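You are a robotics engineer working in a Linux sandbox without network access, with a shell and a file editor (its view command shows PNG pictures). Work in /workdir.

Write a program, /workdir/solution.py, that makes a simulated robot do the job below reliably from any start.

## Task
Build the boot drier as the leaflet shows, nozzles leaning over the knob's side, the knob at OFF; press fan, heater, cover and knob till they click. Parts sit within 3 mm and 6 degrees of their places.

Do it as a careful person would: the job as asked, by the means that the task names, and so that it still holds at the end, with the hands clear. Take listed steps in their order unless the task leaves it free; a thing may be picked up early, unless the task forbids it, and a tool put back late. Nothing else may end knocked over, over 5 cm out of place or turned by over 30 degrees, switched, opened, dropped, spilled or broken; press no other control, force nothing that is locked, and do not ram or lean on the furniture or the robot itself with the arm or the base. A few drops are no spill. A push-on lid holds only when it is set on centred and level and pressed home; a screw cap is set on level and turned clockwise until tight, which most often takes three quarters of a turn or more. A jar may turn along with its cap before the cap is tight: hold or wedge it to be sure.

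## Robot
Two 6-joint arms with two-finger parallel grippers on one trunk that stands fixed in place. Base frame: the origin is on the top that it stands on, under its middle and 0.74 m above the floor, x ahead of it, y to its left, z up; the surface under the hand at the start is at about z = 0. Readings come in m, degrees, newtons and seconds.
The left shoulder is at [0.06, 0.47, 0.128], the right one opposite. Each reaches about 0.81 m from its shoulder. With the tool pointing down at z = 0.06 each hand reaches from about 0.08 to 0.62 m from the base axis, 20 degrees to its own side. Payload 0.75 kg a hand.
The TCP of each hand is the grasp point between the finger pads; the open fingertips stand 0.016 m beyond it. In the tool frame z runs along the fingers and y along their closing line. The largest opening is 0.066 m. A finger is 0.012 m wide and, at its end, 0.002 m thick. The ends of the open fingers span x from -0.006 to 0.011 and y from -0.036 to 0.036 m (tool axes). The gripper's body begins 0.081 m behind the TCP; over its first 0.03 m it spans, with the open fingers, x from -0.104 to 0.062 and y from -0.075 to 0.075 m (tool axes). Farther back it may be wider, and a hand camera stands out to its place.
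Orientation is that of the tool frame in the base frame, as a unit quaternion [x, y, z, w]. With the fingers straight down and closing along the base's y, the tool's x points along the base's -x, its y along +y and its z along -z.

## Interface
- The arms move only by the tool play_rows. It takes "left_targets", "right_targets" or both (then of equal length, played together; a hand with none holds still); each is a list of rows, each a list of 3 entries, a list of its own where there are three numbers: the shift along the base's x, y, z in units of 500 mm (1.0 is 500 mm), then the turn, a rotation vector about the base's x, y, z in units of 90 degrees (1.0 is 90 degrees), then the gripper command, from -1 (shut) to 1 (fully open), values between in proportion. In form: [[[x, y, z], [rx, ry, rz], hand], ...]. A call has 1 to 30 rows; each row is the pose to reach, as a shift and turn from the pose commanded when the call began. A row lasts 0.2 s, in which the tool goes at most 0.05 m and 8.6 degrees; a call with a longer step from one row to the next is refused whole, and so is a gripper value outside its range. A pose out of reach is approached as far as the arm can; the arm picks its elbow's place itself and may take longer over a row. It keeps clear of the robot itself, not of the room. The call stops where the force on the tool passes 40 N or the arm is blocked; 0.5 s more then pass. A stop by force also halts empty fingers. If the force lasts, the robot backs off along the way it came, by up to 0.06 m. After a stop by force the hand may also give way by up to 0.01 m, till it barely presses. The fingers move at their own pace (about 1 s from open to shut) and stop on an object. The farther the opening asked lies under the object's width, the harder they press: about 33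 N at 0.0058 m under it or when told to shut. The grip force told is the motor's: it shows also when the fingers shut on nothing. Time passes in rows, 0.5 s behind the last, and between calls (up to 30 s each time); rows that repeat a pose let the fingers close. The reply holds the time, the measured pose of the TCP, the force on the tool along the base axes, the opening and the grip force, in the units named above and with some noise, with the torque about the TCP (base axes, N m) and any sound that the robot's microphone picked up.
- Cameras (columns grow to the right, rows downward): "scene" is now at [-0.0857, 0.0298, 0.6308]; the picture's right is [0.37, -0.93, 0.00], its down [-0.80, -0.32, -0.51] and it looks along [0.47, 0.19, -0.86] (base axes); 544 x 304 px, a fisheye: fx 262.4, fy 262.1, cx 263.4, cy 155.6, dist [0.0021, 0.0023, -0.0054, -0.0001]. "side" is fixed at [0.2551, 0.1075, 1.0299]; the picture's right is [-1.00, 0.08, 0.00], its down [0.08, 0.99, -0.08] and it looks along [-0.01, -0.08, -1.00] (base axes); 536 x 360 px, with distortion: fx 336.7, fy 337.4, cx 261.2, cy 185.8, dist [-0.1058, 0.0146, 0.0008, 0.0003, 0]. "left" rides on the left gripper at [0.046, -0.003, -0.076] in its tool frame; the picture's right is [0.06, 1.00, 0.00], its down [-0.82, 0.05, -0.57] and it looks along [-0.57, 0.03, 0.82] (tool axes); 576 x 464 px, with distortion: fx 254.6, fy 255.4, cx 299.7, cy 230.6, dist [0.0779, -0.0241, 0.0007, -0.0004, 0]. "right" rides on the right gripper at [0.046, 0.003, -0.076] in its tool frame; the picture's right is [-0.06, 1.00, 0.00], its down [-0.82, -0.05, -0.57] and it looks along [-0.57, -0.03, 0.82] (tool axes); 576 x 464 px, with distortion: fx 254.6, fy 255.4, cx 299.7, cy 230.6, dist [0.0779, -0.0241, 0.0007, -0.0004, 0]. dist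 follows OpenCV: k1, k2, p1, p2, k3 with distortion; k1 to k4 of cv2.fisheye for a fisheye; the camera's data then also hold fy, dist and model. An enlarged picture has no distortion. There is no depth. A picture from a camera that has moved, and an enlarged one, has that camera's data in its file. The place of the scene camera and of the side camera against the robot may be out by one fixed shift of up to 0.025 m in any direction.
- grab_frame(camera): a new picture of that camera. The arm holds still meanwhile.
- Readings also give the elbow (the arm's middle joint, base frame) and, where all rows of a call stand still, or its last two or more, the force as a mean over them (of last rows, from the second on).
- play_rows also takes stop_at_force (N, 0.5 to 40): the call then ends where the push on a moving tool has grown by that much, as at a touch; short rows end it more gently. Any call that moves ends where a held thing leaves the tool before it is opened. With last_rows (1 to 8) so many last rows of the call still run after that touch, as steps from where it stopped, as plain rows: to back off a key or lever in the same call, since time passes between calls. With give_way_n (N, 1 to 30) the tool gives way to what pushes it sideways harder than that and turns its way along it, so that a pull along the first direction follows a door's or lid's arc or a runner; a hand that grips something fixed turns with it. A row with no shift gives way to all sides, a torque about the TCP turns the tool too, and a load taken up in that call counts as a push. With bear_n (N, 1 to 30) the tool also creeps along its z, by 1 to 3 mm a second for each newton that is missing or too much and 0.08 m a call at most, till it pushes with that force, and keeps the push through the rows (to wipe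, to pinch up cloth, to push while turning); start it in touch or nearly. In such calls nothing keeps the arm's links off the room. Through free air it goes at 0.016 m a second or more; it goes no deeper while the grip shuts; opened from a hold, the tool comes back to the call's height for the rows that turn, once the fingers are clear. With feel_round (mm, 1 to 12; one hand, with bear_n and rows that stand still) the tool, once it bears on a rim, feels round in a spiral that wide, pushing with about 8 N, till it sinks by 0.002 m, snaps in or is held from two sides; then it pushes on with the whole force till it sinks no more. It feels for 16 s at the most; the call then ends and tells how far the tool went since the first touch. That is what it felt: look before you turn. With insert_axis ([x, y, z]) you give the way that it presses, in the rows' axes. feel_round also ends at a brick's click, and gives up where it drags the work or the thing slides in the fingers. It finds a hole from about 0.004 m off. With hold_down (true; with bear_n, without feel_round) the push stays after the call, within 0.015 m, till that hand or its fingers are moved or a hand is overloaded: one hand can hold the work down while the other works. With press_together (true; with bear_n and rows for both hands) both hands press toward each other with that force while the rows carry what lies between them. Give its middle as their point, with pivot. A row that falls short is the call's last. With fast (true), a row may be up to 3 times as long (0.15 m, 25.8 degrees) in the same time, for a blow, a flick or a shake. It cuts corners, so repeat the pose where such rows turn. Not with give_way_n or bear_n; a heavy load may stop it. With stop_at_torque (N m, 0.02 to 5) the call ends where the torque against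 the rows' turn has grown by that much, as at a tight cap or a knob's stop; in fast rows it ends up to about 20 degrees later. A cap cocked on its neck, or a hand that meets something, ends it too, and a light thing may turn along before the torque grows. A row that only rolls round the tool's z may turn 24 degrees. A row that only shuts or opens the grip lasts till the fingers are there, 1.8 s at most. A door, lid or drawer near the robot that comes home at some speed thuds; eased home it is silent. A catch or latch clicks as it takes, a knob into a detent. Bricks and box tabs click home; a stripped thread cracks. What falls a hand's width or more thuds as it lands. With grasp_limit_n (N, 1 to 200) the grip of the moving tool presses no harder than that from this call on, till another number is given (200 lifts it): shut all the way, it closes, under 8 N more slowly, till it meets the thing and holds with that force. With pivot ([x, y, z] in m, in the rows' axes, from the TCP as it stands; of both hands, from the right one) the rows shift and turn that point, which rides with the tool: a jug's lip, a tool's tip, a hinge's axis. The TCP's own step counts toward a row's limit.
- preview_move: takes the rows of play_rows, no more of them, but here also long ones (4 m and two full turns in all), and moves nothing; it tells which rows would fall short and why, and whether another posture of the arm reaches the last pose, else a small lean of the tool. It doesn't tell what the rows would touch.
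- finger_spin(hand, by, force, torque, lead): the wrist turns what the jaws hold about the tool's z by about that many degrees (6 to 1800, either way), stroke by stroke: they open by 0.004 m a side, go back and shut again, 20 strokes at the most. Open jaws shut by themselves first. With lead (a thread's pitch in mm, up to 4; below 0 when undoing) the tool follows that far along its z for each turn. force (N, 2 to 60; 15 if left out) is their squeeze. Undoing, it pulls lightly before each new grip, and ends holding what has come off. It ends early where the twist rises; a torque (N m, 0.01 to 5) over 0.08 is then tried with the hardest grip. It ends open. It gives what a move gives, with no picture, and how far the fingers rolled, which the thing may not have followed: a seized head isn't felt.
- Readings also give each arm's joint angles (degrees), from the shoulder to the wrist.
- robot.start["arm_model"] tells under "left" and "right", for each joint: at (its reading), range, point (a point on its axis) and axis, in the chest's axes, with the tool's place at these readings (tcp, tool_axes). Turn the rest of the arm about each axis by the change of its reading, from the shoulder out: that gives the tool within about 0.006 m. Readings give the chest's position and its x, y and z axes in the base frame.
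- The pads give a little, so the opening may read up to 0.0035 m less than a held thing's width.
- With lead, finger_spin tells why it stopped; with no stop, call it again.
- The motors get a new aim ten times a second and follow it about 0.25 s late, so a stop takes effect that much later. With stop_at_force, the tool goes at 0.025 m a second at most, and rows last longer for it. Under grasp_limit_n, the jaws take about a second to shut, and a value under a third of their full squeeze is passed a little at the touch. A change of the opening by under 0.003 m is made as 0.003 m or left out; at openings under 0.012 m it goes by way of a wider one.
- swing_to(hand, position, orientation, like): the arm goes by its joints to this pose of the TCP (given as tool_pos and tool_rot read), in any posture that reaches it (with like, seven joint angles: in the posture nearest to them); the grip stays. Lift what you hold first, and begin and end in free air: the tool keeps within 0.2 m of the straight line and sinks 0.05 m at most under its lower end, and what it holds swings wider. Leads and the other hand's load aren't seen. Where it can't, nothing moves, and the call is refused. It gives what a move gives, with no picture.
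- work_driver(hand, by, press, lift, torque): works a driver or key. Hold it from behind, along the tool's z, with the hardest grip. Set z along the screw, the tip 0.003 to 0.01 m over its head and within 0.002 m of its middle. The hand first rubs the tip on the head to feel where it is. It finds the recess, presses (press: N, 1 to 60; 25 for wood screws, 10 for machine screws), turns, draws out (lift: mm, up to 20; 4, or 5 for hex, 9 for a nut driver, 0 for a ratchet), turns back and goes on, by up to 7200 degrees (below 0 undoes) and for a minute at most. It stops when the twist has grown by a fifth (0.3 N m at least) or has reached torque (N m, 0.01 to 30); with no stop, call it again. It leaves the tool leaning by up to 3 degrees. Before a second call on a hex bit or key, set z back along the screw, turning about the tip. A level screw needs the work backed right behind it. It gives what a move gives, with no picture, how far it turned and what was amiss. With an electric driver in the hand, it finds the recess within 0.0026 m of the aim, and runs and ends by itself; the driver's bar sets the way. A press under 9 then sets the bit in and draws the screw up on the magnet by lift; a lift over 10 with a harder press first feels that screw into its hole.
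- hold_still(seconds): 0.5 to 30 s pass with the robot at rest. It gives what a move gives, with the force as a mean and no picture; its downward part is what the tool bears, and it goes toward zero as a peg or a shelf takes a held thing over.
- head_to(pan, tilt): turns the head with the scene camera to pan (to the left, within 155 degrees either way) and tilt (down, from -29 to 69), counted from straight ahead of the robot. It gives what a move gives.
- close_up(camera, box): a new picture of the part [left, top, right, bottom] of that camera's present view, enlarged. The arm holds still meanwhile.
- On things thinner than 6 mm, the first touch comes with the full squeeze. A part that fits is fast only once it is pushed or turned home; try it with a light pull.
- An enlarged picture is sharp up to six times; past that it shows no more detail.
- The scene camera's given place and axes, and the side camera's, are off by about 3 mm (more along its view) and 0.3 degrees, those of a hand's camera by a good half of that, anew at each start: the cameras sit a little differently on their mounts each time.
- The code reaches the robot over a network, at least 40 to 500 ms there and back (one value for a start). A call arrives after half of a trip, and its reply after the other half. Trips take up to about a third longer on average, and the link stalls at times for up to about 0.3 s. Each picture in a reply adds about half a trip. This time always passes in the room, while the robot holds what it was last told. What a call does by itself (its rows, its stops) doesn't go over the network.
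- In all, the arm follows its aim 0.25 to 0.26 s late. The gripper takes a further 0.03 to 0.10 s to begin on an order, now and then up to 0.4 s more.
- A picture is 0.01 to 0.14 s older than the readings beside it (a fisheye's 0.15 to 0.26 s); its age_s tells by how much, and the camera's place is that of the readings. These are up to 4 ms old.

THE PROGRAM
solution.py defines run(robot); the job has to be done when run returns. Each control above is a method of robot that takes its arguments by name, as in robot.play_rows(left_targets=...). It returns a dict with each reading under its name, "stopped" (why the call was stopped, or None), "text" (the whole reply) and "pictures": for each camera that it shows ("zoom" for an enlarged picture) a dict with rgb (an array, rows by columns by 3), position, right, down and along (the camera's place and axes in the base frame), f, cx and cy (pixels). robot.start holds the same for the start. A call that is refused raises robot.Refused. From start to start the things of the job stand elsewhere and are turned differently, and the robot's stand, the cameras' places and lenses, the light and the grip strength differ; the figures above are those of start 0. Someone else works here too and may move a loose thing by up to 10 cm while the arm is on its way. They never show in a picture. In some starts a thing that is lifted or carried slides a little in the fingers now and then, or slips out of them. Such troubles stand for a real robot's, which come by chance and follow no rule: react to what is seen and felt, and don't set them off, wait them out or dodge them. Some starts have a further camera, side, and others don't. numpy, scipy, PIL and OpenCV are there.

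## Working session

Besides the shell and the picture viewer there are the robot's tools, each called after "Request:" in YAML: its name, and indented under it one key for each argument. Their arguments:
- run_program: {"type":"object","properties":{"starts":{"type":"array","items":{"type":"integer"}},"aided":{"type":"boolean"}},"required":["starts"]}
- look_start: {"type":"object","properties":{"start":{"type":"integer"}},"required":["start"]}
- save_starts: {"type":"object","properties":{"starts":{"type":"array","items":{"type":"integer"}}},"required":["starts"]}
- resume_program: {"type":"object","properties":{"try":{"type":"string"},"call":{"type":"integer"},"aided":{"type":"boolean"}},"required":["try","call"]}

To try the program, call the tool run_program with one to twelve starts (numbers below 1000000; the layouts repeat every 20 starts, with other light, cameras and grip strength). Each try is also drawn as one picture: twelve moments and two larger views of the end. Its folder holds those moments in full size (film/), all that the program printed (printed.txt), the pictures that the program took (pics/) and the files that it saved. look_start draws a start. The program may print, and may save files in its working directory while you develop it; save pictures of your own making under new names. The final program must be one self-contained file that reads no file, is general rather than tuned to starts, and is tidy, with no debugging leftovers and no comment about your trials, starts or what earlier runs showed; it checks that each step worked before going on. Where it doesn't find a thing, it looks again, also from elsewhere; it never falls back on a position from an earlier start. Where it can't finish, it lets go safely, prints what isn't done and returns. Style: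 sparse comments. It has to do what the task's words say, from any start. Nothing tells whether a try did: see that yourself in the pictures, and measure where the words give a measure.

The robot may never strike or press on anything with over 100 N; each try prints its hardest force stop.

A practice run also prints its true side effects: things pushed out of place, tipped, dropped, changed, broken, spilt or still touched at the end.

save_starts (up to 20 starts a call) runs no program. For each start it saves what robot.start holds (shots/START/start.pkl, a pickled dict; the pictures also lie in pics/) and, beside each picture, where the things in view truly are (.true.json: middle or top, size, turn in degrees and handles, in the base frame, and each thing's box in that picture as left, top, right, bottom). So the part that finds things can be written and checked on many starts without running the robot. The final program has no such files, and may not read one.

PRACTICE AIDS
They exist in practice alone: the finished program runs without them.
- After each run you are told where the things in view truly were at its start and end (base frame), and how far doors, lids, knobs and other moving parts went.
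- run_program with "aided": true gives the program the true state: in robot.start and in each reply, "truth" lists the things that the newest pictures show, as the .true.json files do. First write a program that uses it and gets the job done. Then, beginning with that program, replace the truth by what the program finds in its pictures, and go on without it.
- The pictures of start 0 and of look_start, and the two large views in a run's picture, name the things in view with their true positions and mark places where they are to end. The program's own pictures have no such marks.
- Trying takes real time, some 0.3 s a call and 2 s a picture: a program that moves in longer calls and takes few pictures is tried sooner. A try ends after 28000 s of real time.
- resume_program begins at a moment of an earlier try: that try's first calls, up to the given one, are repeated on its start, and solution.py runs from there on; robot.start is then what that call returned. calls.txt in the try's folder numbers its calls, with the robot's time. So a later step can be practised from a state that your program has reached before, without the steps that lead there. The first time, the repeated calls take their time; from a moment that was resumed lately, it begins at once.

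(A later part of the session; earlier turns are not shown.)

View /workdir/v/scene10.png

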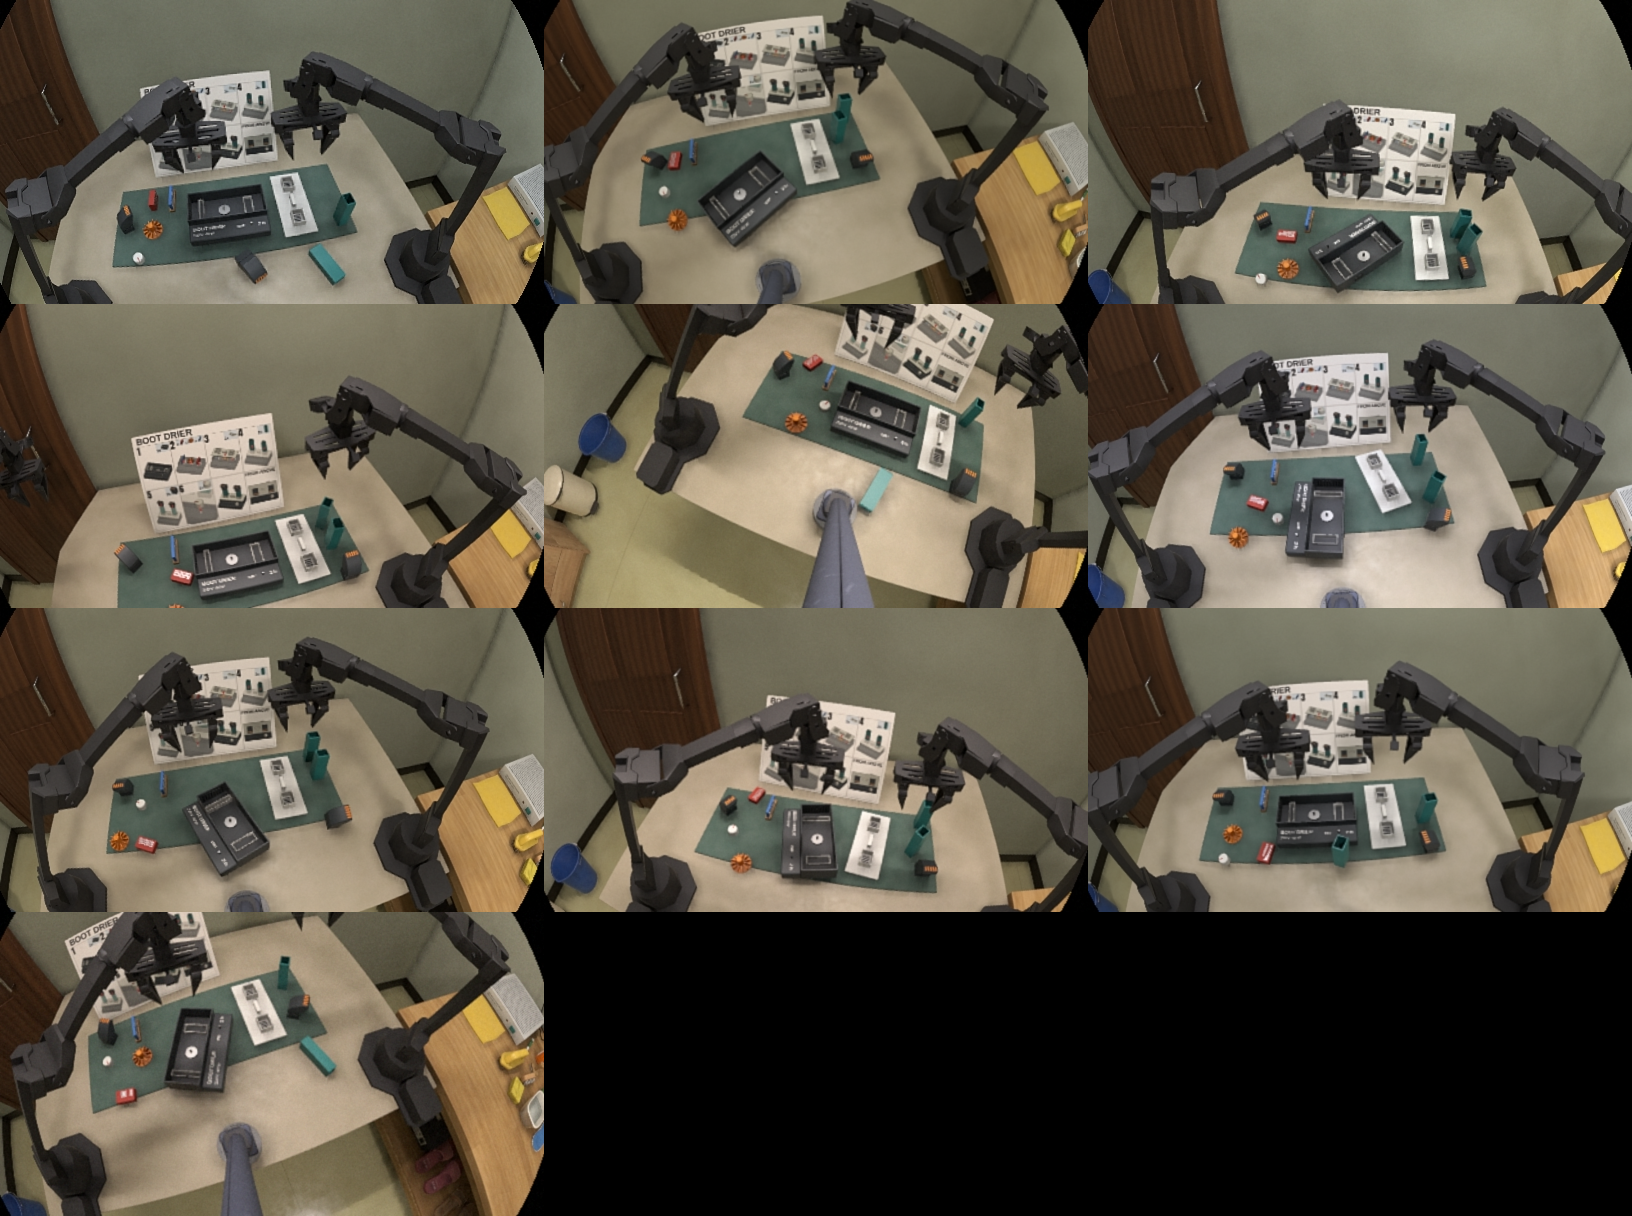

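```bash
cd /workdir; cat > solution.py <<'EOF'
import numpy as np, cv2, pickle, time, os, sys
def run(robot):
    print(dir(robot)); print(os.getcwd(), sys.version, os.cpu_count())
    r=robot.head_to(pan=5,tilt=42)
    print(r['text']); print(r['pictures'].keys())
    r=robot.grab_frame(camera='scene')
    print(r['text'])
    p=r['pictures']['scene']
    cv2.imwrite('s0.png',p['rgb'][:,:,::-1])
    def proj(p,X):
        d=np.array(X)-p['position']; c=np.array([d@p['right'],d@p['down'],d@p['along']])
        uv,_=cv2.fisheye.projectPoints(c.reshape(1,1,3),np.zeros(3),np.zeros(3),np.array([[p['f'],0,p['cx']],[0,p['fy'],p['cy']],[0,0,1]]),p['dist'])
        return uv.ravel()
    T=robot.start['truth']
    print(T)
    lf=[t for t in T if t['name']=='drier leaflet'][0]
    u,v=proj(p,lf['centre'])
    for k,b in enumerate([[u-85,v-60,u+85,v+60],[u-80,v-55,u+5,v+5],[u-5,v-55,u+80,v+5],[u-80,v-5,u+5,v+55],[u-5,v-5,u+80,v+55]]):
        r=robot.close_up(camera='scene',box=[int(x) for x in b])
        z=r['pictures']['zoom']
        print(r['text']); print({a:(b.shape if a=='rgb' else b) for a,b in z.items()})
        cv2.imwrite(f'z{k}.png',z['rgb'][:,:,::-1])
EOF
```

```text
(no output)
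```

Request:
run_program:
  starts: [13]
  aided: true

```text
start 13: the program ran to its end; ended at 2 s after 7 calls; force stops 0; side effects: none; picture: runs/002_start13/film.png
truly, at the start (base frame, m): drier case middle [0.27, -0.025, 0.034], turned -90.0 degrees; air filter middle [0.36, 0.14, 0.024], turned -90.0 degrees; air tube middle [0.348, -0.303, 0.061], turned -45.0 degrees; toe nozzle middle [0.341, 0.277, 0.04], turned 134.0 degrees; air tube middle [0.274, -0.3, 0.061], turned -10.0 degrees; toe nozzle middle [0.178, -0.314, 0.04], turned 85.0 degrees; fan wheel middle [0.167, 0.155, 0.021], turned -5.0 degrees; heater block middle [0.272, 0.125, 0.015], turned -173.0 degrees; drier cover middle [0.29, -0.215, 0.022], turned 0.0 degrees; timer knob middle [0.148, 0.272, 0.014], turned 126.0 degrees; drier kit board middle [0.29, -0.025, 0.008], turned -90.0 degrees; drier leaflet middle [0.541, -0.004, 0.133], turned -89.0 degrees
truly, at the end (base frame, m): drier case middle [0.27, -0.025, 0.034], turned -90.0 degrees; air filter middle [0.36, 0.14, 0.024], turned -90.0 degrees; air tube middle [0.348, -0.303, 0.061], turned -45.0 degrees; toe nozzle middle [0.341, 0.277, 0.04], turned 134.0 degrees; air tube middle [0.274, -0.3, 0.061], turned -10.0 degrees; toe nozzle middle [0.178, -0.314, 0.04], turned 85.0 degrees; fan wheel middle [0.167, 0.155, 0.021], turned -5.0 degrees; heater block middle [0.272, 0.125, 0.015], turned -173.0 degrees; drier cover middle [0.29, -0.215, 0.022], turned 0.0 degrees; timer knob middle [0.148, 0.272, 0.014], turned 126.0 degrees; drier kit board middle [0.29, -0.025, 0.008], turned -90.0 degrees; drier leaflet middle [0.541, -0.004, 0.133], turned -89.0 degrees
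: [0.178, -0.314, 0.04], 'size': [0.043, 0.056, 0.068], 'yaw': 85.0, 'tilt': 0, 'foot_top_z': [0.006, 0.074]}, {'name': 'fan wheel', 'centre': [0.167, 0.155, 0.021], 'size': [0.058, 0.058, 0.029], 'yaw': -5.0, 'tilt': 0, 'foot_top_z': [0.006, 0.035]}, {'name': 'heater block', 'centre': [0.272, 0.125, 0.015], 'size': [0.018, 0.056, 0.034], 'yaw': -173.0, 'tilt': 90, 'foot_top_z': [0.006, 0.024]}, {'name': 'drier cover', 'centre': [0.29, -0.215, 0.022], 'size': [0.216, 0.092, 0.032], 'yaw': 0.0, 'tilt': 0, 'foot_top_z': [0.006, 0.039]}, {'name': 'timer knob', 'centre': [0.148, 0.272, 0.014], 'size': [0.03, 0.03, 0.018], 'yaw': 126.0, 'tilt': 19, 'foot_top_z': [-0.002, 0.029]}, {'name': 'drier kit board', 'centre': [0.29, -0.025, 0.008], 'size': [0.7, 0.27, 0.016], 'yaw': -90.0, 'tilt': 0, 'foot_top_z': [0.0, 0.016]}, {'name': 'drier leaflet', 'centre': [0.541, -0.004, 0.133], 'size': [0.42, 0.193, 0.265], 'yaw': -89.0, 'tilt': 0, 'foot_top_z': [0.0, 0.265]}]
3.00 times; it has an f, cx and cy of its own
{'position': array([-0.0582,  0.0087,  0.6585]), 'right': array([ 0.0856, -0.9963,  0.    ]), 'down': array([-0.6678, -0.0574, -0.7422]), 'along': array([ 0.7394,  0.0635, -0.6702]), 'f': 788.4, 'cx': 201.4, 'cy': 284.0, 'age_s': 0.192, 'rgb': (544, 544, 3)}
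6.21 times; it has an f, cx and cy of its own
{'position': array([-0.0582,  0.0087,  0.6585]), 'right': array([ 0.0856, -0.9963,  0.    ]), 'down': array([-0.6678, -0.0574, -0.7422]), 'along': array([ 0.7394,  0.0635, -0.6702]), 'f': 1630.7, 'cx': 381.9, 'cy': 456.0, 'age_s': 0.182, 'rgb': (544, 544, 3)}
5.91 times; it has an f, cx and cy of its own
{'position': array([-0.0582,  0.0087,  0.6585]), 'right': array([ 0.0856, -0.9963,  0.    ]), 'down': array([-0.6678, -0.0574, -0.7422]), 'along': array([ 0.7394,  0.0635, -0.6702]), 'f': 1550.0, 'cx': -92.5, 'cy': 453.0, 'age_s': 0.193, 'rgb': (544, 544, 3)}
6.23 times; it has an f, cx and cy of its own
{'position': array([-0.0582,  0.0087,  0.6585]), 'right': array([ 0.0856, -0.9963,  0.    ]), 'down': array([-0.6678, -0.0574, -0.7422]), 'along': array([ 0.7394,  0.0635, -0.6702]), 'f': 1635.6, 'cx': 381.4, 'cy': 133.8, 'age_s': 0.193, 'rgb': (544, 544, 3)}
5.94 times; it has an f, cx and cy of its own
{'position': array([-0.0582,  0.0087,  0.6585]), 'right': array([ 0.0856, -0.9963,  0.    ]), 'down': array([-0.6678, -0.0574, -0.7422]), 'along': array([ 0.7394,  0.0635, -0.6702]), 'f': 1558.8, 'cx': -93.1, 'cy': 136.0, 'age_s': 0.183, 'rgb': (544, 544, 3)}
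```

```bash
cd /workdir; ls -R runs/002_start13; head -40 runs/002_start13/printed.txt | cut -c1-600; cat runs/002_start13/calls.txt; cd runs/002_start13; python3 -c "
import cv2,numpy as np
z=[cv2.imread(f'z{k}.png') for k in range(1,5)]
o=np.vstack([np.hstack(z[:2]),np.hstack(z[2:])])
cv2.imwrite('/workdir/v/leaf.png',cv2.resize(o,None,fx=1.4,fy=1.4,interpolation=cv2.INTER_CUBIC))"
```

```text
runs/002_start13:
calls.txt
film
film.png
pics
printed.txt
s0.png
solution.py
z0.png
z1.png
z2.png
z3.png
z4.png

runs/002_start13/film:
00_0s.png
01_0s.png
02_0s.png
03_1s.png
04_1s.png
05_1s.png
06_1s.png
07_1s.png
08_1s.png
09_2s.png
10_2s.png
11_2s.png

runs/002_start13/pics:
000_left.json
000_left.png
000_right.json
000_right.png
000_scene.json
000_scene.png
000_side.json
000_side.png
002_scene.json
002_scene.png
003_zoom.json
003_zoom.png
004_zoom.json
004_zoom.png
005_zoom.json
005_zoom.png
006_zoom.json
006_zoom.png
007_zoom.json
007_zoom.png
['Refused', '__class__', '__copy__', '__deepcopy__', '__delattr__', '__dict__', '__dir__', '__doc__', '__eq__', '__firstlineno__', '__format__', '__ge__', '__getattr__', '__getattribute__', '__getstate__', '__gt__', '__hash__', '__init__', '__init_subclass__', '__le__', '__lt__', '__module__', '__ne__', '__new__', '__reduce__', '__reduce_ex__', '__repr__', '__setattr__', '__sizeof__', '__static_attributes__', '__str__', '__subclasshook__', '__weakref__', '_answer', '_n', 'start']
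/workdir/runs/002_start13 3.13.15 (main, Aug  5 2026, 12:25:43) [GCC 15.3.0] 2
clock: 1.3
left_tool_pos: [0.3963, 0.4685, 0.2718]
left_tool_rot: [0.001, 1.0, 0.0, -0.007]
left_ft_force: [0.8, -1.3, 0.1]
left_ft_torque: [-0.02, 0.05, 0.0]
left_finger_gap: 0.0661
left_finger_force: 0.2
left_joint angles: [0.2, -3.4, 0.0, 85.6, 0.1, 98.6, 0.1]
left_elbow: [0.1018, 0.4699, 0.4308]
right_tool_pos: [0.3088, -0.2808, 0.2783]
right_tool_rot: [-0.002, 1.0, -0.004, -0.007]
right_ft_force: [-1.1, -1.8, -1.5]
right_ft_torque: [0.09, -0.04, 0.02]
right_finger_gap: 0.0661
right_finger_force: 0.1
right_joint angles: [37.2, -7.7, 0.0, 89.1, 0.2, 99.5, 36.9]
right_elbow: [0.075, -0.4589, 0.433]
chest position: [-0.0001, 0.0, 0.1279]
chest axes: [[1.0, 0.0, 0.0], [0.0, 1.0, 0.0], [0.0, 0.0, 1.0]]
head pan, tilt: [4.9, 42.1]
dict_keys([])
taken
[{'name': 'drier case', 'centre': [0.27, -0.025, 0.034], 'size': [0.216, 0.147, 0.055], 'yaw': -90.0, 'tilt': 0, 'foot_top_z': [0.006, 0.061]}, {'name': 'air filter', 'centre': [0.36, 0.14, 0.024], 'size': [0.008, 0.072, 0.035], 'yaw': -90.0, 'tilt': 0, 'foot_top_z': [0.006, 0.041]}, {'name': 'air tube', 'centre': [0.348, -0.303, 0.061], 'size': [0.036, 0.028, 0.11], 'yaw': -45.0, 'tilt': 0, 'foot_top_z': [0.006, 0.116]}, {'name': 'toe nozzle', 'centre': [0.341, 0.277, 0.04], 'size': [0.043, 0.056, 0.068], 'yaw': 134.0, 'tilt': 0, 'foot_top_z': [0.006, 0.074]}, {'name': 'air tube', 'centre': [
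3.00 times; it has an f, cx and cy of its own
{'position': array([-0.0582,  0.0087,  0.6585]), 'right': array([ 0.0856, -0.9963,  0.    ]), 'down': array([-0.6678, -0.0574, -0.7422]), 'along': array([ 0.7394,  0.0635, -0.6702]), 'f': 788.4, 'cx': 201.4, 'cy': 284.0, 'age_s': 0.192, 'rgb': (544, 544, 3)}
6.21 times; it has an f, cx and cy of its own
{'position': array([-0.0582,  0.0087,  0.6585]), 'right': array([ 0.0856, -0.9963,  0.    ]), 'down': array([-0.6678, -0.0574, -0.7422]), 'along': array([ 0.7394,  0.0635, -0.6702]), 'f': 1630.7, 'cx': 381.9, 'cy': 456.0, 'age_s': 0.182, 'rgb': (544, 544, 3)}
5.91 times; it has an f, cx and cy of its own
{'position': array([-0.0582,  0.0087,  0.6585]), 'right': array([ 0.0856, -0.9963,  0.    ]), 'down': array([-0.6678, -0.0574, -0.7422]), 'along': array([ 0.7394,  0.0635, -0.6702]), 'f': 1550.0, 'cx': -92.5, 'cy': 453.0, 'age_s': 0.193, 'rgb': (544, 544, 3)}
6.23 times; it has an f, cx and cy of its own
{'position': array([-0.0582,  0.0087,  0.6585]), 'right': array([ 0.0856, -0.9963,  0.    ]), 'down': array([-0.6678, -0.0574, -0.7422]), 'along': array([ 0.7394,  0.0635, -0.6702]), 'f': 1635.6, 'cx': 381.4, 'cy': 133.8, 'age_s': 0.193, 'rgb': (544, 544, 3)}
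5.94 times; it has an f, cx and cy of its own
{'position': array([-0.0582,  0.0087,  0.6585]), 'right': array([ 0.0856, -0.9963,  0.    ]), 'down': array([-0.6678, -0.0574, -0.7422]), 'along': array([ 0.7394,  0.0635, -0.6702]), 'f': 1558.8, 'cx': -93.1, 'cy': 136.0, 'age_s': 0.183, 'rgb': (544, 544, 3)}
1 1.3 s head_to
2 1.3 s grab_frame
3 1.4 s close_up
4 1.5 s close_up
5 1.6 s close_up
6 1.7 s close_up
7 1.8 s close_up
```

View /workdir/v/leaf.png

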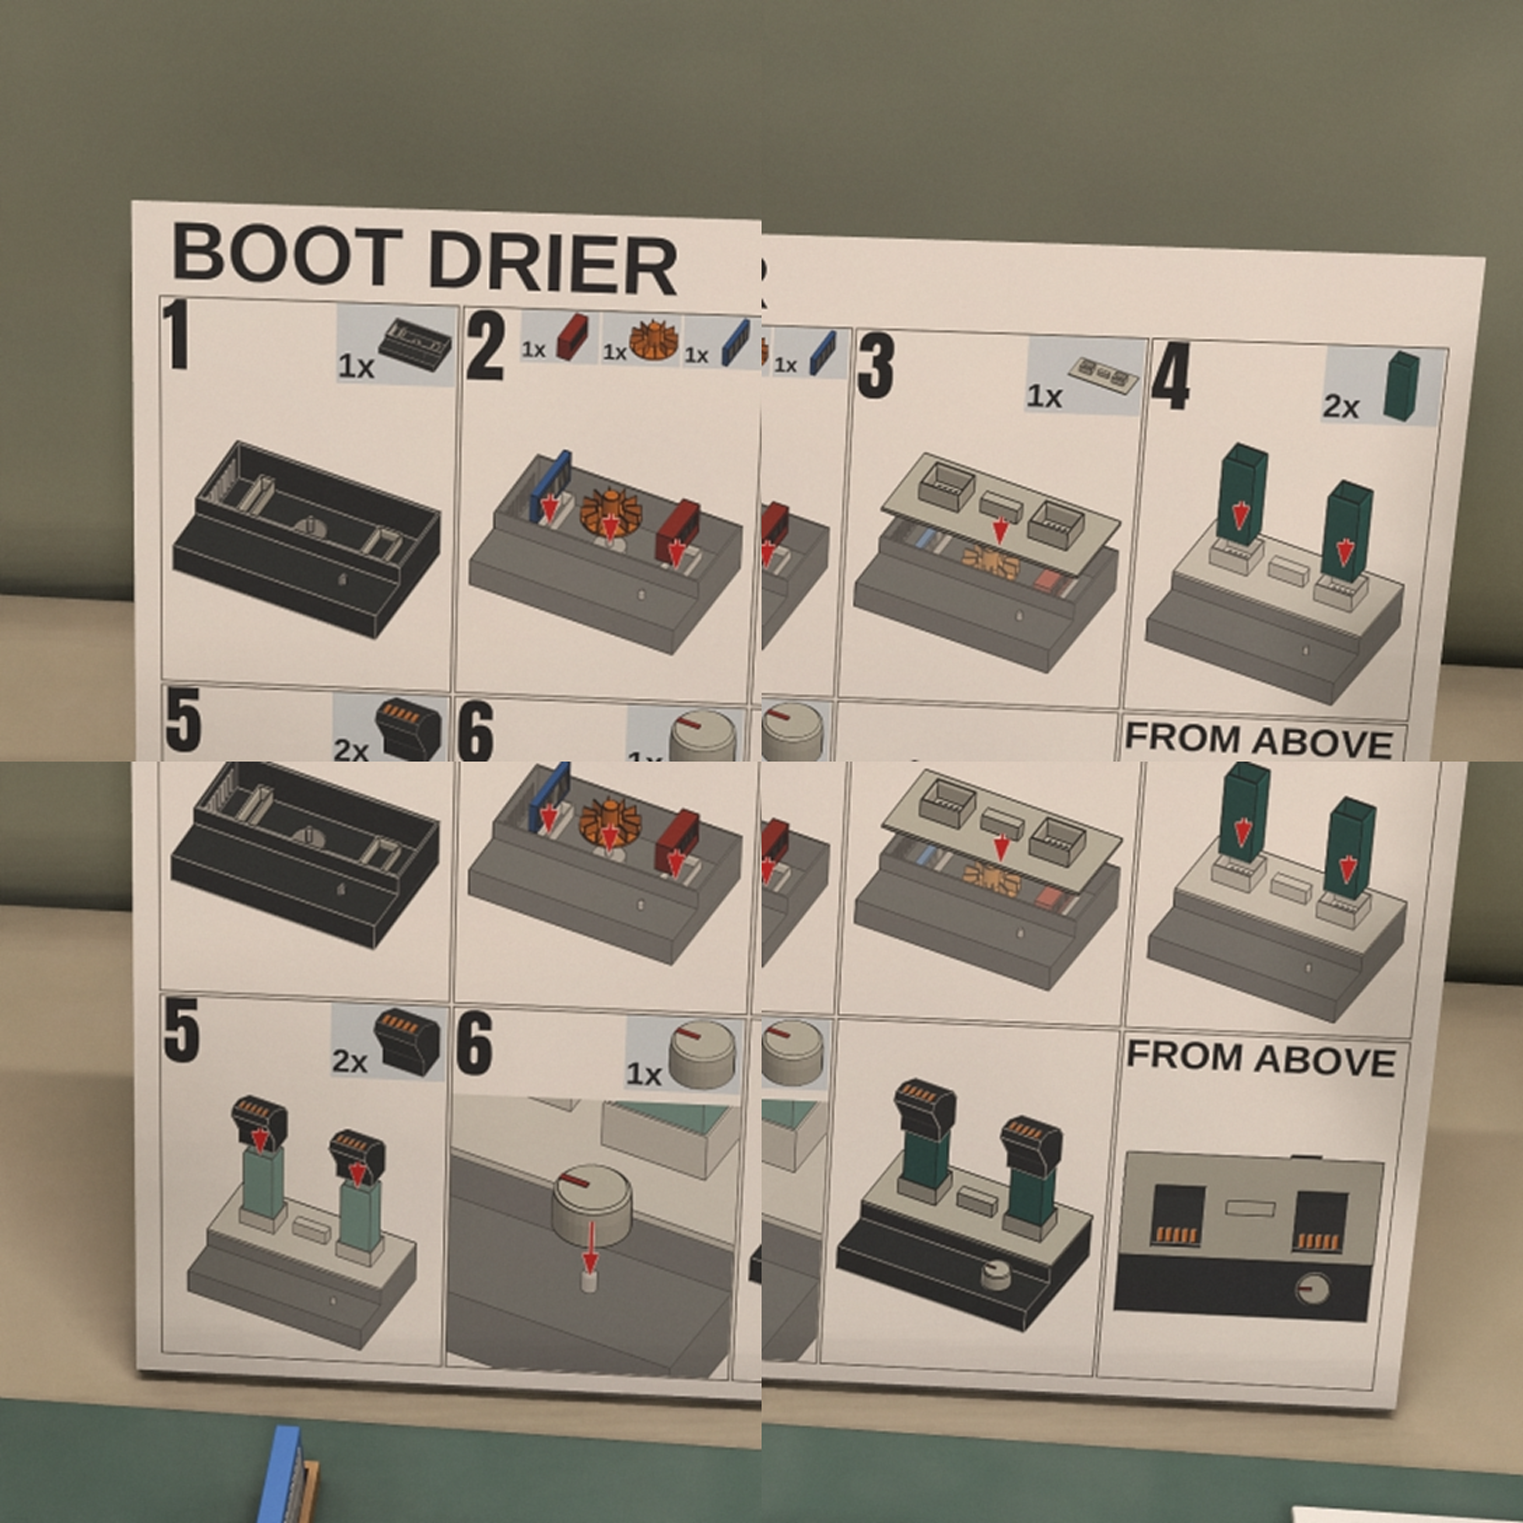

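```bash
cd /workdir; cat > lib0.py <<'EOF'
import numpy as np, cv2, pickle, time, os, sys
from scipy.spatial.transform import Rotation as Rot
def proj(p,X):
    X=np.atleast_2d(X)
    d=X-p['position']; c=np.stack([d@p['right'],d@p['down'],d@p['along']],1)
    K=np.array([[p['f'],0,p['cx']],[0,p.get('fy',p['f']),p['cy']],[0,0,1]])
    if p.get('model')=='fisheye':
        uv,_=cv2.fisheye.projectPoints(c.reshape(-1,1,3),np.zeros(3),np.zeros(3),K,np.array(p['dist']))
    else:
        uv,_=cv2.projectPoints(c.reshape(-1,1,3),np.zeros(3),np.zeros(3),K,np.array(p.get('dist',[0,0,0,0,0]),float))
    return uv.reshape(-1,2)
DOWN=Rot.from_quat([0,1,0,0])
def down(yaw,pitch=0):
    return Rot.from_euler('z',yaw,degrees=True)*Rot.from_euler('y',pitch,degrees=True)*DOWN
class Bot:
    def __init__(s,robot):
        s.r=robot; s.last=robot.start; s.log=[]
        s.cmd={h:(np.array(s.last[h+'_tool_pos']),Rot.from_quat(s.last[h+'_tool_rot'])) for h in('left','right')}
        s.g={'left':1,'right':1}
    def pose(s,h):
        return np.array(s.last[h+'_tool_pos']),Rot.from_quat(s.last[h+'_tool_rot'])
    def go(s,h,p,R=None,g=None,step=0.04,hold=1,**kw):
        p0,R0=s.cmd[h]; R=R0 if R is None else R
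        if g is not None: s.g[h]=g
        d=np.array(p)-p0; rv=(R*R0.inv()).as_rotvec(degrees=True)
        n=int(max(1,np.ceil(np.linalg.norm(d)/step),np.ceil(np.linalg.norm(rv)/8)))
        rows=[[list(d*k/n/0.5),list(rv*k/n/90),s.g[h]] for k in range(1,n+1)]
        rows+=[rows[-1]]*hold
        s.last=s.r.play_rows(**{h+'_targets':rows},**kw)
        s.cmd[h]=(np.array(p),R)
        s.log.append(s.last)
        q,Q=s.pose(h)
        print(h,'go',np.round(p,4),'err mm',np.round((q-p)*1000,1),'rot',np.round((Q*R.inv()).as_rotvec(degrees=True),1),'F',s.last[h+'_ft_force'],s.last['stopped'],list(s.last['pictures']))
        return s.last
    def grab(s,c):
        r=s.r.grab_frame(camera=c); s.log.append(r); return r['pictures'][c]
    def zoom(s,c,p,X,half):
        u,v=proj(p,X)[0]
        H,W=p['rgb'].shape[:2]
        b=[max(0,u-half),max(0,v-half),min(W,u+half),min(H,v+half)]
        r=s.r.close_up(camera=c,box=[int(x) for x in b]); s.log.append(r); return r['pictures']['zoom']
def save(n,p): cv2.imwrite(n+'.png',p['rgb'][:,:,::-1])
EOF
cat lib0.py > solution.py; cat >> solution.py <<'EOF'
def run(robot):
    b=Bot(robot); T=robot.start['truth']
    b.go('right',[0.25,-0.45,0.28],down(0))
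    print(b.last['text'])
    robot.head_to(pan=0,tilt=62)
    p=b.grab('scene')
    for k,t in enumerate(T):
        if t['name'] in('drier kit board','drier leaflet'): continue
        half=48 if t['size'][0]>0.2 else 24
        save('sc%d'%k,b.zoom('scene',p,t['centre'],half))
    p=b.grab('side')
    for k,t in enumerate(T):
        if t['name'] in('drier kit board','drier leaflet'): continue
        half=48 if t['size'][0]>0.2 else 24
        save('si%d'%k,b.zoom('side',p,t['centre'],half))
    b.go('left',[0.36,0.14,0.2],down(0))
    b.go('left',[0.33,-0.025,0.14],down(0))
    b.go('left',[0.33,-0.025,0.14],down(0,20))
    b.go('left',[0.33,0.14,0.12],down(0,20))
    b.go('left',[0.2,0.2,0.12],down(0,20))
    print(b.last['text'])
    pickle.dump(b.log,open('log.pkl','wb'))
EOF
```

```text
(no output)
```

Request:
run_program:
  starts: [13]
  aided: true

```text
start 13: the program ran to its end; ended at 14 s after 29 calls; force stops 0; side effects: none; picture: runs/003_start13/film.png
truly, at the start (base frame, m): drier case middle [0.27, -0.025, 0.034], turned -90.0 degrees; air filter middle [0.36, 0.14, 0.024], turned -90.0 degrees; air tube middle [0.348, -0.303, 0.061], turned -45.0 degrees; toe nozzle middle [0.341, 0.277, 0.04], turned 134.0 degrees; air tube middle [0.274, -0.3, 0.061], turned -10.0 degrees; toe nozzle middle [0.178, -0.314, 0.04], turned 85.0 degrees; fan wheel middle [0.167, 0.155, 0.021], turned -5.0 degrees; heater block middle [0.272, 0.125, 0.015], turned -173.0 degrees; drier cover middle [0.29, -0.215, 0.022], turned 0.0 degrees; timer knob middle [0.148, 0.272, 0.014], turned 126.0 degrees; drier kit board middle [0.29, -0.025, 0.008], turned -90.0 degrees; drier leaflet middle [0.541, -0.004, 0.133], turned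 -89.0 degrees
truly, at the end (base frame, m): drier case middle [0.27, -0.025, 0.034], turned -90.0 degrees; air filter middle [0.36, 0.14, 0.024], turned -90.0 degrees; air tube middle [0.348, -0.303, 0.061], turned -45.0 degrees; toe nozzle middle [0.341, 0.277, 0.04], turned 134.0 degrees; air tube middle [0.274, -0.3, 0.061], turned -10.0 degrees; toe nozzle middle [0.178, -0.314, 0.04], turned 85.0 degrees; fan wheel middle [0.167, 0.155, 0.021], turned -5.0 degrees; heater block middle [0.272, 0.125, 0.015], turned -173.0 degrees; drier cover middle [0.29, -0.215, 0.022], turned 0.0 degrees; timer knob middle [0.148, 0.272, 0.014], turned 126.0 degrees; drier kit board middle [0.29, -0.025, 0.008], turned -90.0 degrees; drier leaflet middle [0.541, -0.004, 0.133], turned -89.0 degrees
right go [ 0.25 -0.45  0.28] err mm [2.1 1.5 2.9] rot [ 0.3 -0.3  0. ] F [2.9, 1.6, 1.6] None []
clock: 1.8
left_tool_pos: [0.3964, 0.4682, 0.2717]
left_tool_rot: [0.001, 1.0, -0.001, -0.007]
left_ft_force: [-0.6, -0.4, 1.0]
left_ft_torque: [0.02, 0.01, -0.03]
left_finger_gap: 0.0661
left_finger_force: 0.0
left_joint angles: [0.2, -3.4, 0.0, 85.6, 0.1, 98.6, 0.1]
left_elbow: [0.1018, 0.4699, 0.4308]
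right_tool_pos: [0.2521, -0.4485, 0.2829]
right_tool_rot: [0.0, 1.0, 0.003, 0.003]
right_ft_force: [2.9, 1.6, 1.6]
right_ft_torque: [0.02, -0.09, -0.01]
right_finger_gap: 0.0661
right_finger_force: 0.1
right_joint angles: [6.0, -30.5, 0.0, 107.8, 0.3, 102.3, 6.0]
right_elbow: [-0.0398, -0.4811, 0.417]
right joints allow a turn about the tool's z of: [170.0, -180.0]
chest position: [-0.0001, 0.0, 0.1279]
chest axes: [[1.0, 0.0, 0.0], [0.0, 1.0, 0.0], [0.0, 0.0, 1.0]]
head pan, tilt: [-14.9, 40.5]
left go [0.36 0.14 0.2 ] err mm [-1.   1.4 -1.3] rot [ 0.8 -0.1 -0.1] F [-3.5, 3.4, -1.9] None []
left go [ 0.33  -0.025  0.14 ] err mm [-1.4 -1.  -1.2] rot [ 0.6 -0.5 -0.2] F [0.1, -1.0, 1.3] None []
left go [ 0.33  -0.025  0.14 ] err mm [-0.9 -0.3 -0.4] rot [  0.4 -18.6   0.1] F [-0.9, 0.9, 0.5] None []
left go [0.33 0.14 0.12] err mm [-1.7  1.6 -9.2] rot [  1.3 -17.2  -0.1] F [3.6, -4.6, -0.7] None []
left go [0.2  0.2  0.12] err mm [-0.8  2.3 -2.1] rot [  1.2 -17.9  -0.1] F [2.1, -3.0, -0.1] None []
clock: 13.6
left_tool_pos: [0.1992, 0.2023, 0.1179]
left_tool_rot: [-0.001, 1.0, 0.01, -0.018]
left_ft_force: [2.1, -3.0, -0.1]
left_ft_torque: [0.09, 0.07, 0.0]
left_finger_gap: 0.0661
left_finger_force: 0.0
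left_joint angles: [61.6, -5.4, 0.0, 117.9, 1.4, 69.4, 61.1]
left_elbow: [0.0751, 0.4432, 0.4319]
right_tool_pos: [0.2509, -0.449, 0.2817]
right_tool_rot: [0.0, 1.0, 0.003, 0.001]
right_ft_force: [1.2, -0.4, 0.0]
right_ft_torque: [0.0, -0.06, 0.03]
right_finger_gap: 0.0661
right_finger_force: 0.0
right_joint angles: [6.0, -30.6, 0.0, 108.1, 0.3, 102.4, 6.0]
right_elbow: [-0.041, -0.481, 0.417]
left joints allow a turn about the tool's z of: [230.0, -110.0]
chest position: [-0.0001, 0.0, 0.1279]
chest axes: [[1.0, 0.0, 0.0], [0.0, 1.0, 0.0], [0.0, 0.0, 1.0]]
head pan, tilt: [0.1, 62.1]
```

```bash
cd /workdir/runs/003_start13; cat calls.txt | tail -8; python3 -c "
import pickle
L=pickle.load(open('log.pkl','rb'))
for r in L[-4:-1]: print(r['text']); print()
import cv2,numpy as np
z=[cv2.imread(f'sc{k}.png') for k in range(10)]
z=[cv2.resize(i,(544,544)) for i in z]
cv2.imwrite('/workdir/v/a.png',np.vstack([np.hstack([z[0],z[1],z[3]]),np.hstack([z[4],z[5],z[6]]),np.hstack(z[7:10])]))
z=[cv2.imread(f'si{k}.png') for k in range(10)]
z=[cv2.resize(i,(544,544)) for i in z]
cv2.imwrite('/workdir/v/b.png',np.vstack([np.hstack([z[0],z[1],z[3]]),np.hstack([z[4],z[5],z[6]]),np.hstack(z[7:10])]))
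"
```

```text
22 4.8 s close_up
23 4.9 s close_up
24 5.0 s close_up
25 7.6 s play_rows
26 9.4 s play_rows
27 10.1 s play_rows
28 12.1 s play_rows
29 13.6 s play_rows
clock: 9.4
left_tool_pos: [0.3286, -0.026, 0.1388]
left_tool_rot: [0.002, 1.0, 0.005, 0.004]
left_ft_force: [0.1, -1.0, 1.3]
left_ft_torque: [0.07, 0.07, 0.0]
left_finger_gap: 0.0661
left_finger_force: 0.0
left_joint angles: [61.8, 52.9, 0.0, 22.3, -0.7, 105.2, 61.3]
left_elbow: [0.1901, 0.2279, 0.2618]
right_tool_pos: [0.2512, -0.4489, 0.2819]
right_tool_rot: [0.0, 1.0, 0.003, 0.002]
right_ft_force: [2.0, 0.0, 1.1]
right_ft_torque: [0.0, -0.08, 0.0]
right_finger_gap: 0.0661
right_finger_force: 0.1
right_joint angles: [6.0, -30.6, 0.0, 108.0, 0.3, 102.4, 6.0]
right_elbow: [-0.041, -0.481, 0.417]
left joints allow a turn about the tool's z of: [230.0, -110.0]
chest position: [-0.0001, 0.0, 0.1279]
chest axes: [[1.0, 0.0, 0.0], [0.0, 1.0, 0.0], [0.0, 0.0, 1.0]]
head pan, tilt: [0.1, 62.1]

clock: 10.1
left_tool_pos: [0.3291, -0.0253, 0.1396]
left_tool_rot: [-0.001, 1.0, 0.003, -0.012]
left_ft_force: [-0.9, 0.9, 0.5]
left_ft_torque: [-0.08, -0.09, 0.03]
left_finger_gap: 0.0661
left_finger_force: 0.0
left_joint angles: [61.1, 55.4, 0.0, 17.1, 1.1, 108.4, 61.5]
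left_elbow: [0.196, 0.2239, 0.2489]
left hand out of reach, approached as far as the arm can: row 1 (row 1: the arm is stretched; short by 0.001 m and 4.0 degrees)
right_tool_pos: [0.2511, -0.4489, 0.2818]
right_tool_rot: [0.0, 1.0, 0.003, 0.002]
right_ft_force: [1.6, 0.0, 1.1]
right_ft_torque: [0.02, -0.04, -0.01]
right_finger_gap: 0.0661
right_finger_force: 0.1
right_joint angles: [6.0, -30.6, 0.0, 108.1, 0.3, 102.4, 6.0]
right_elbow: [-0.041, -0.481, 0.417]
left joints allow a turn about the tool's z of: [230.0, -110.0]
chest position: [-0.0001, 0.0, 0.1279]
chest axes: [[1.0, 0.0, 0.0], [0.0, 1.0, 0.0], [0.0, 0.0, 1.0]]
head pan, tilt: [0.1, 62.1]

clock: 12.1
left_tool_pos: [0.3283, 0.1416, 0.1108]
left_tool_rot: [-0.001, 1.0, 0.011, -0.024]
left_ft_force: [3.6, -4.6, -0.7]
left_ft_torque: [0.09, 0.08, 0.06]
left_finger_gap: 0.0661
left_finger_force: 0.1
left_joint angles: [50.2, 17.3, 0.0, 89.4, 1.3, 76.0, 50.0]
left_elbow: [0.1539, 0.3581, 0.3968]
right_tool_pos: [0.251, -0.4489, 0.2817]
right_tool_rot: [0.0, 1.0, 0.003, 0.001]
right_ft_force: [1.1, -0.3, 1.6]
right_ft_torque: [0.04, -0.02, 0.01]
right_finger_gap: 0.0661
right_finger_force: 0.1
right_joint angles: [6.0, -30.6, 0.0, 108.1, 0.3, 102.4, 6.0]
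right_elbow: [-0.041, -0.481, 0.417]
left joints allow a turn about the tool's z of: [220.0, -120.0]
chest position: [-0.0001, 0.0, 0.1279]
chest axes: [[1.0, 0.0, 0.0], [0.0, 1.0, 0.0], [0.0, 0.0, 1.0]]
head pan, tilt: [0.1, 62.1]
```

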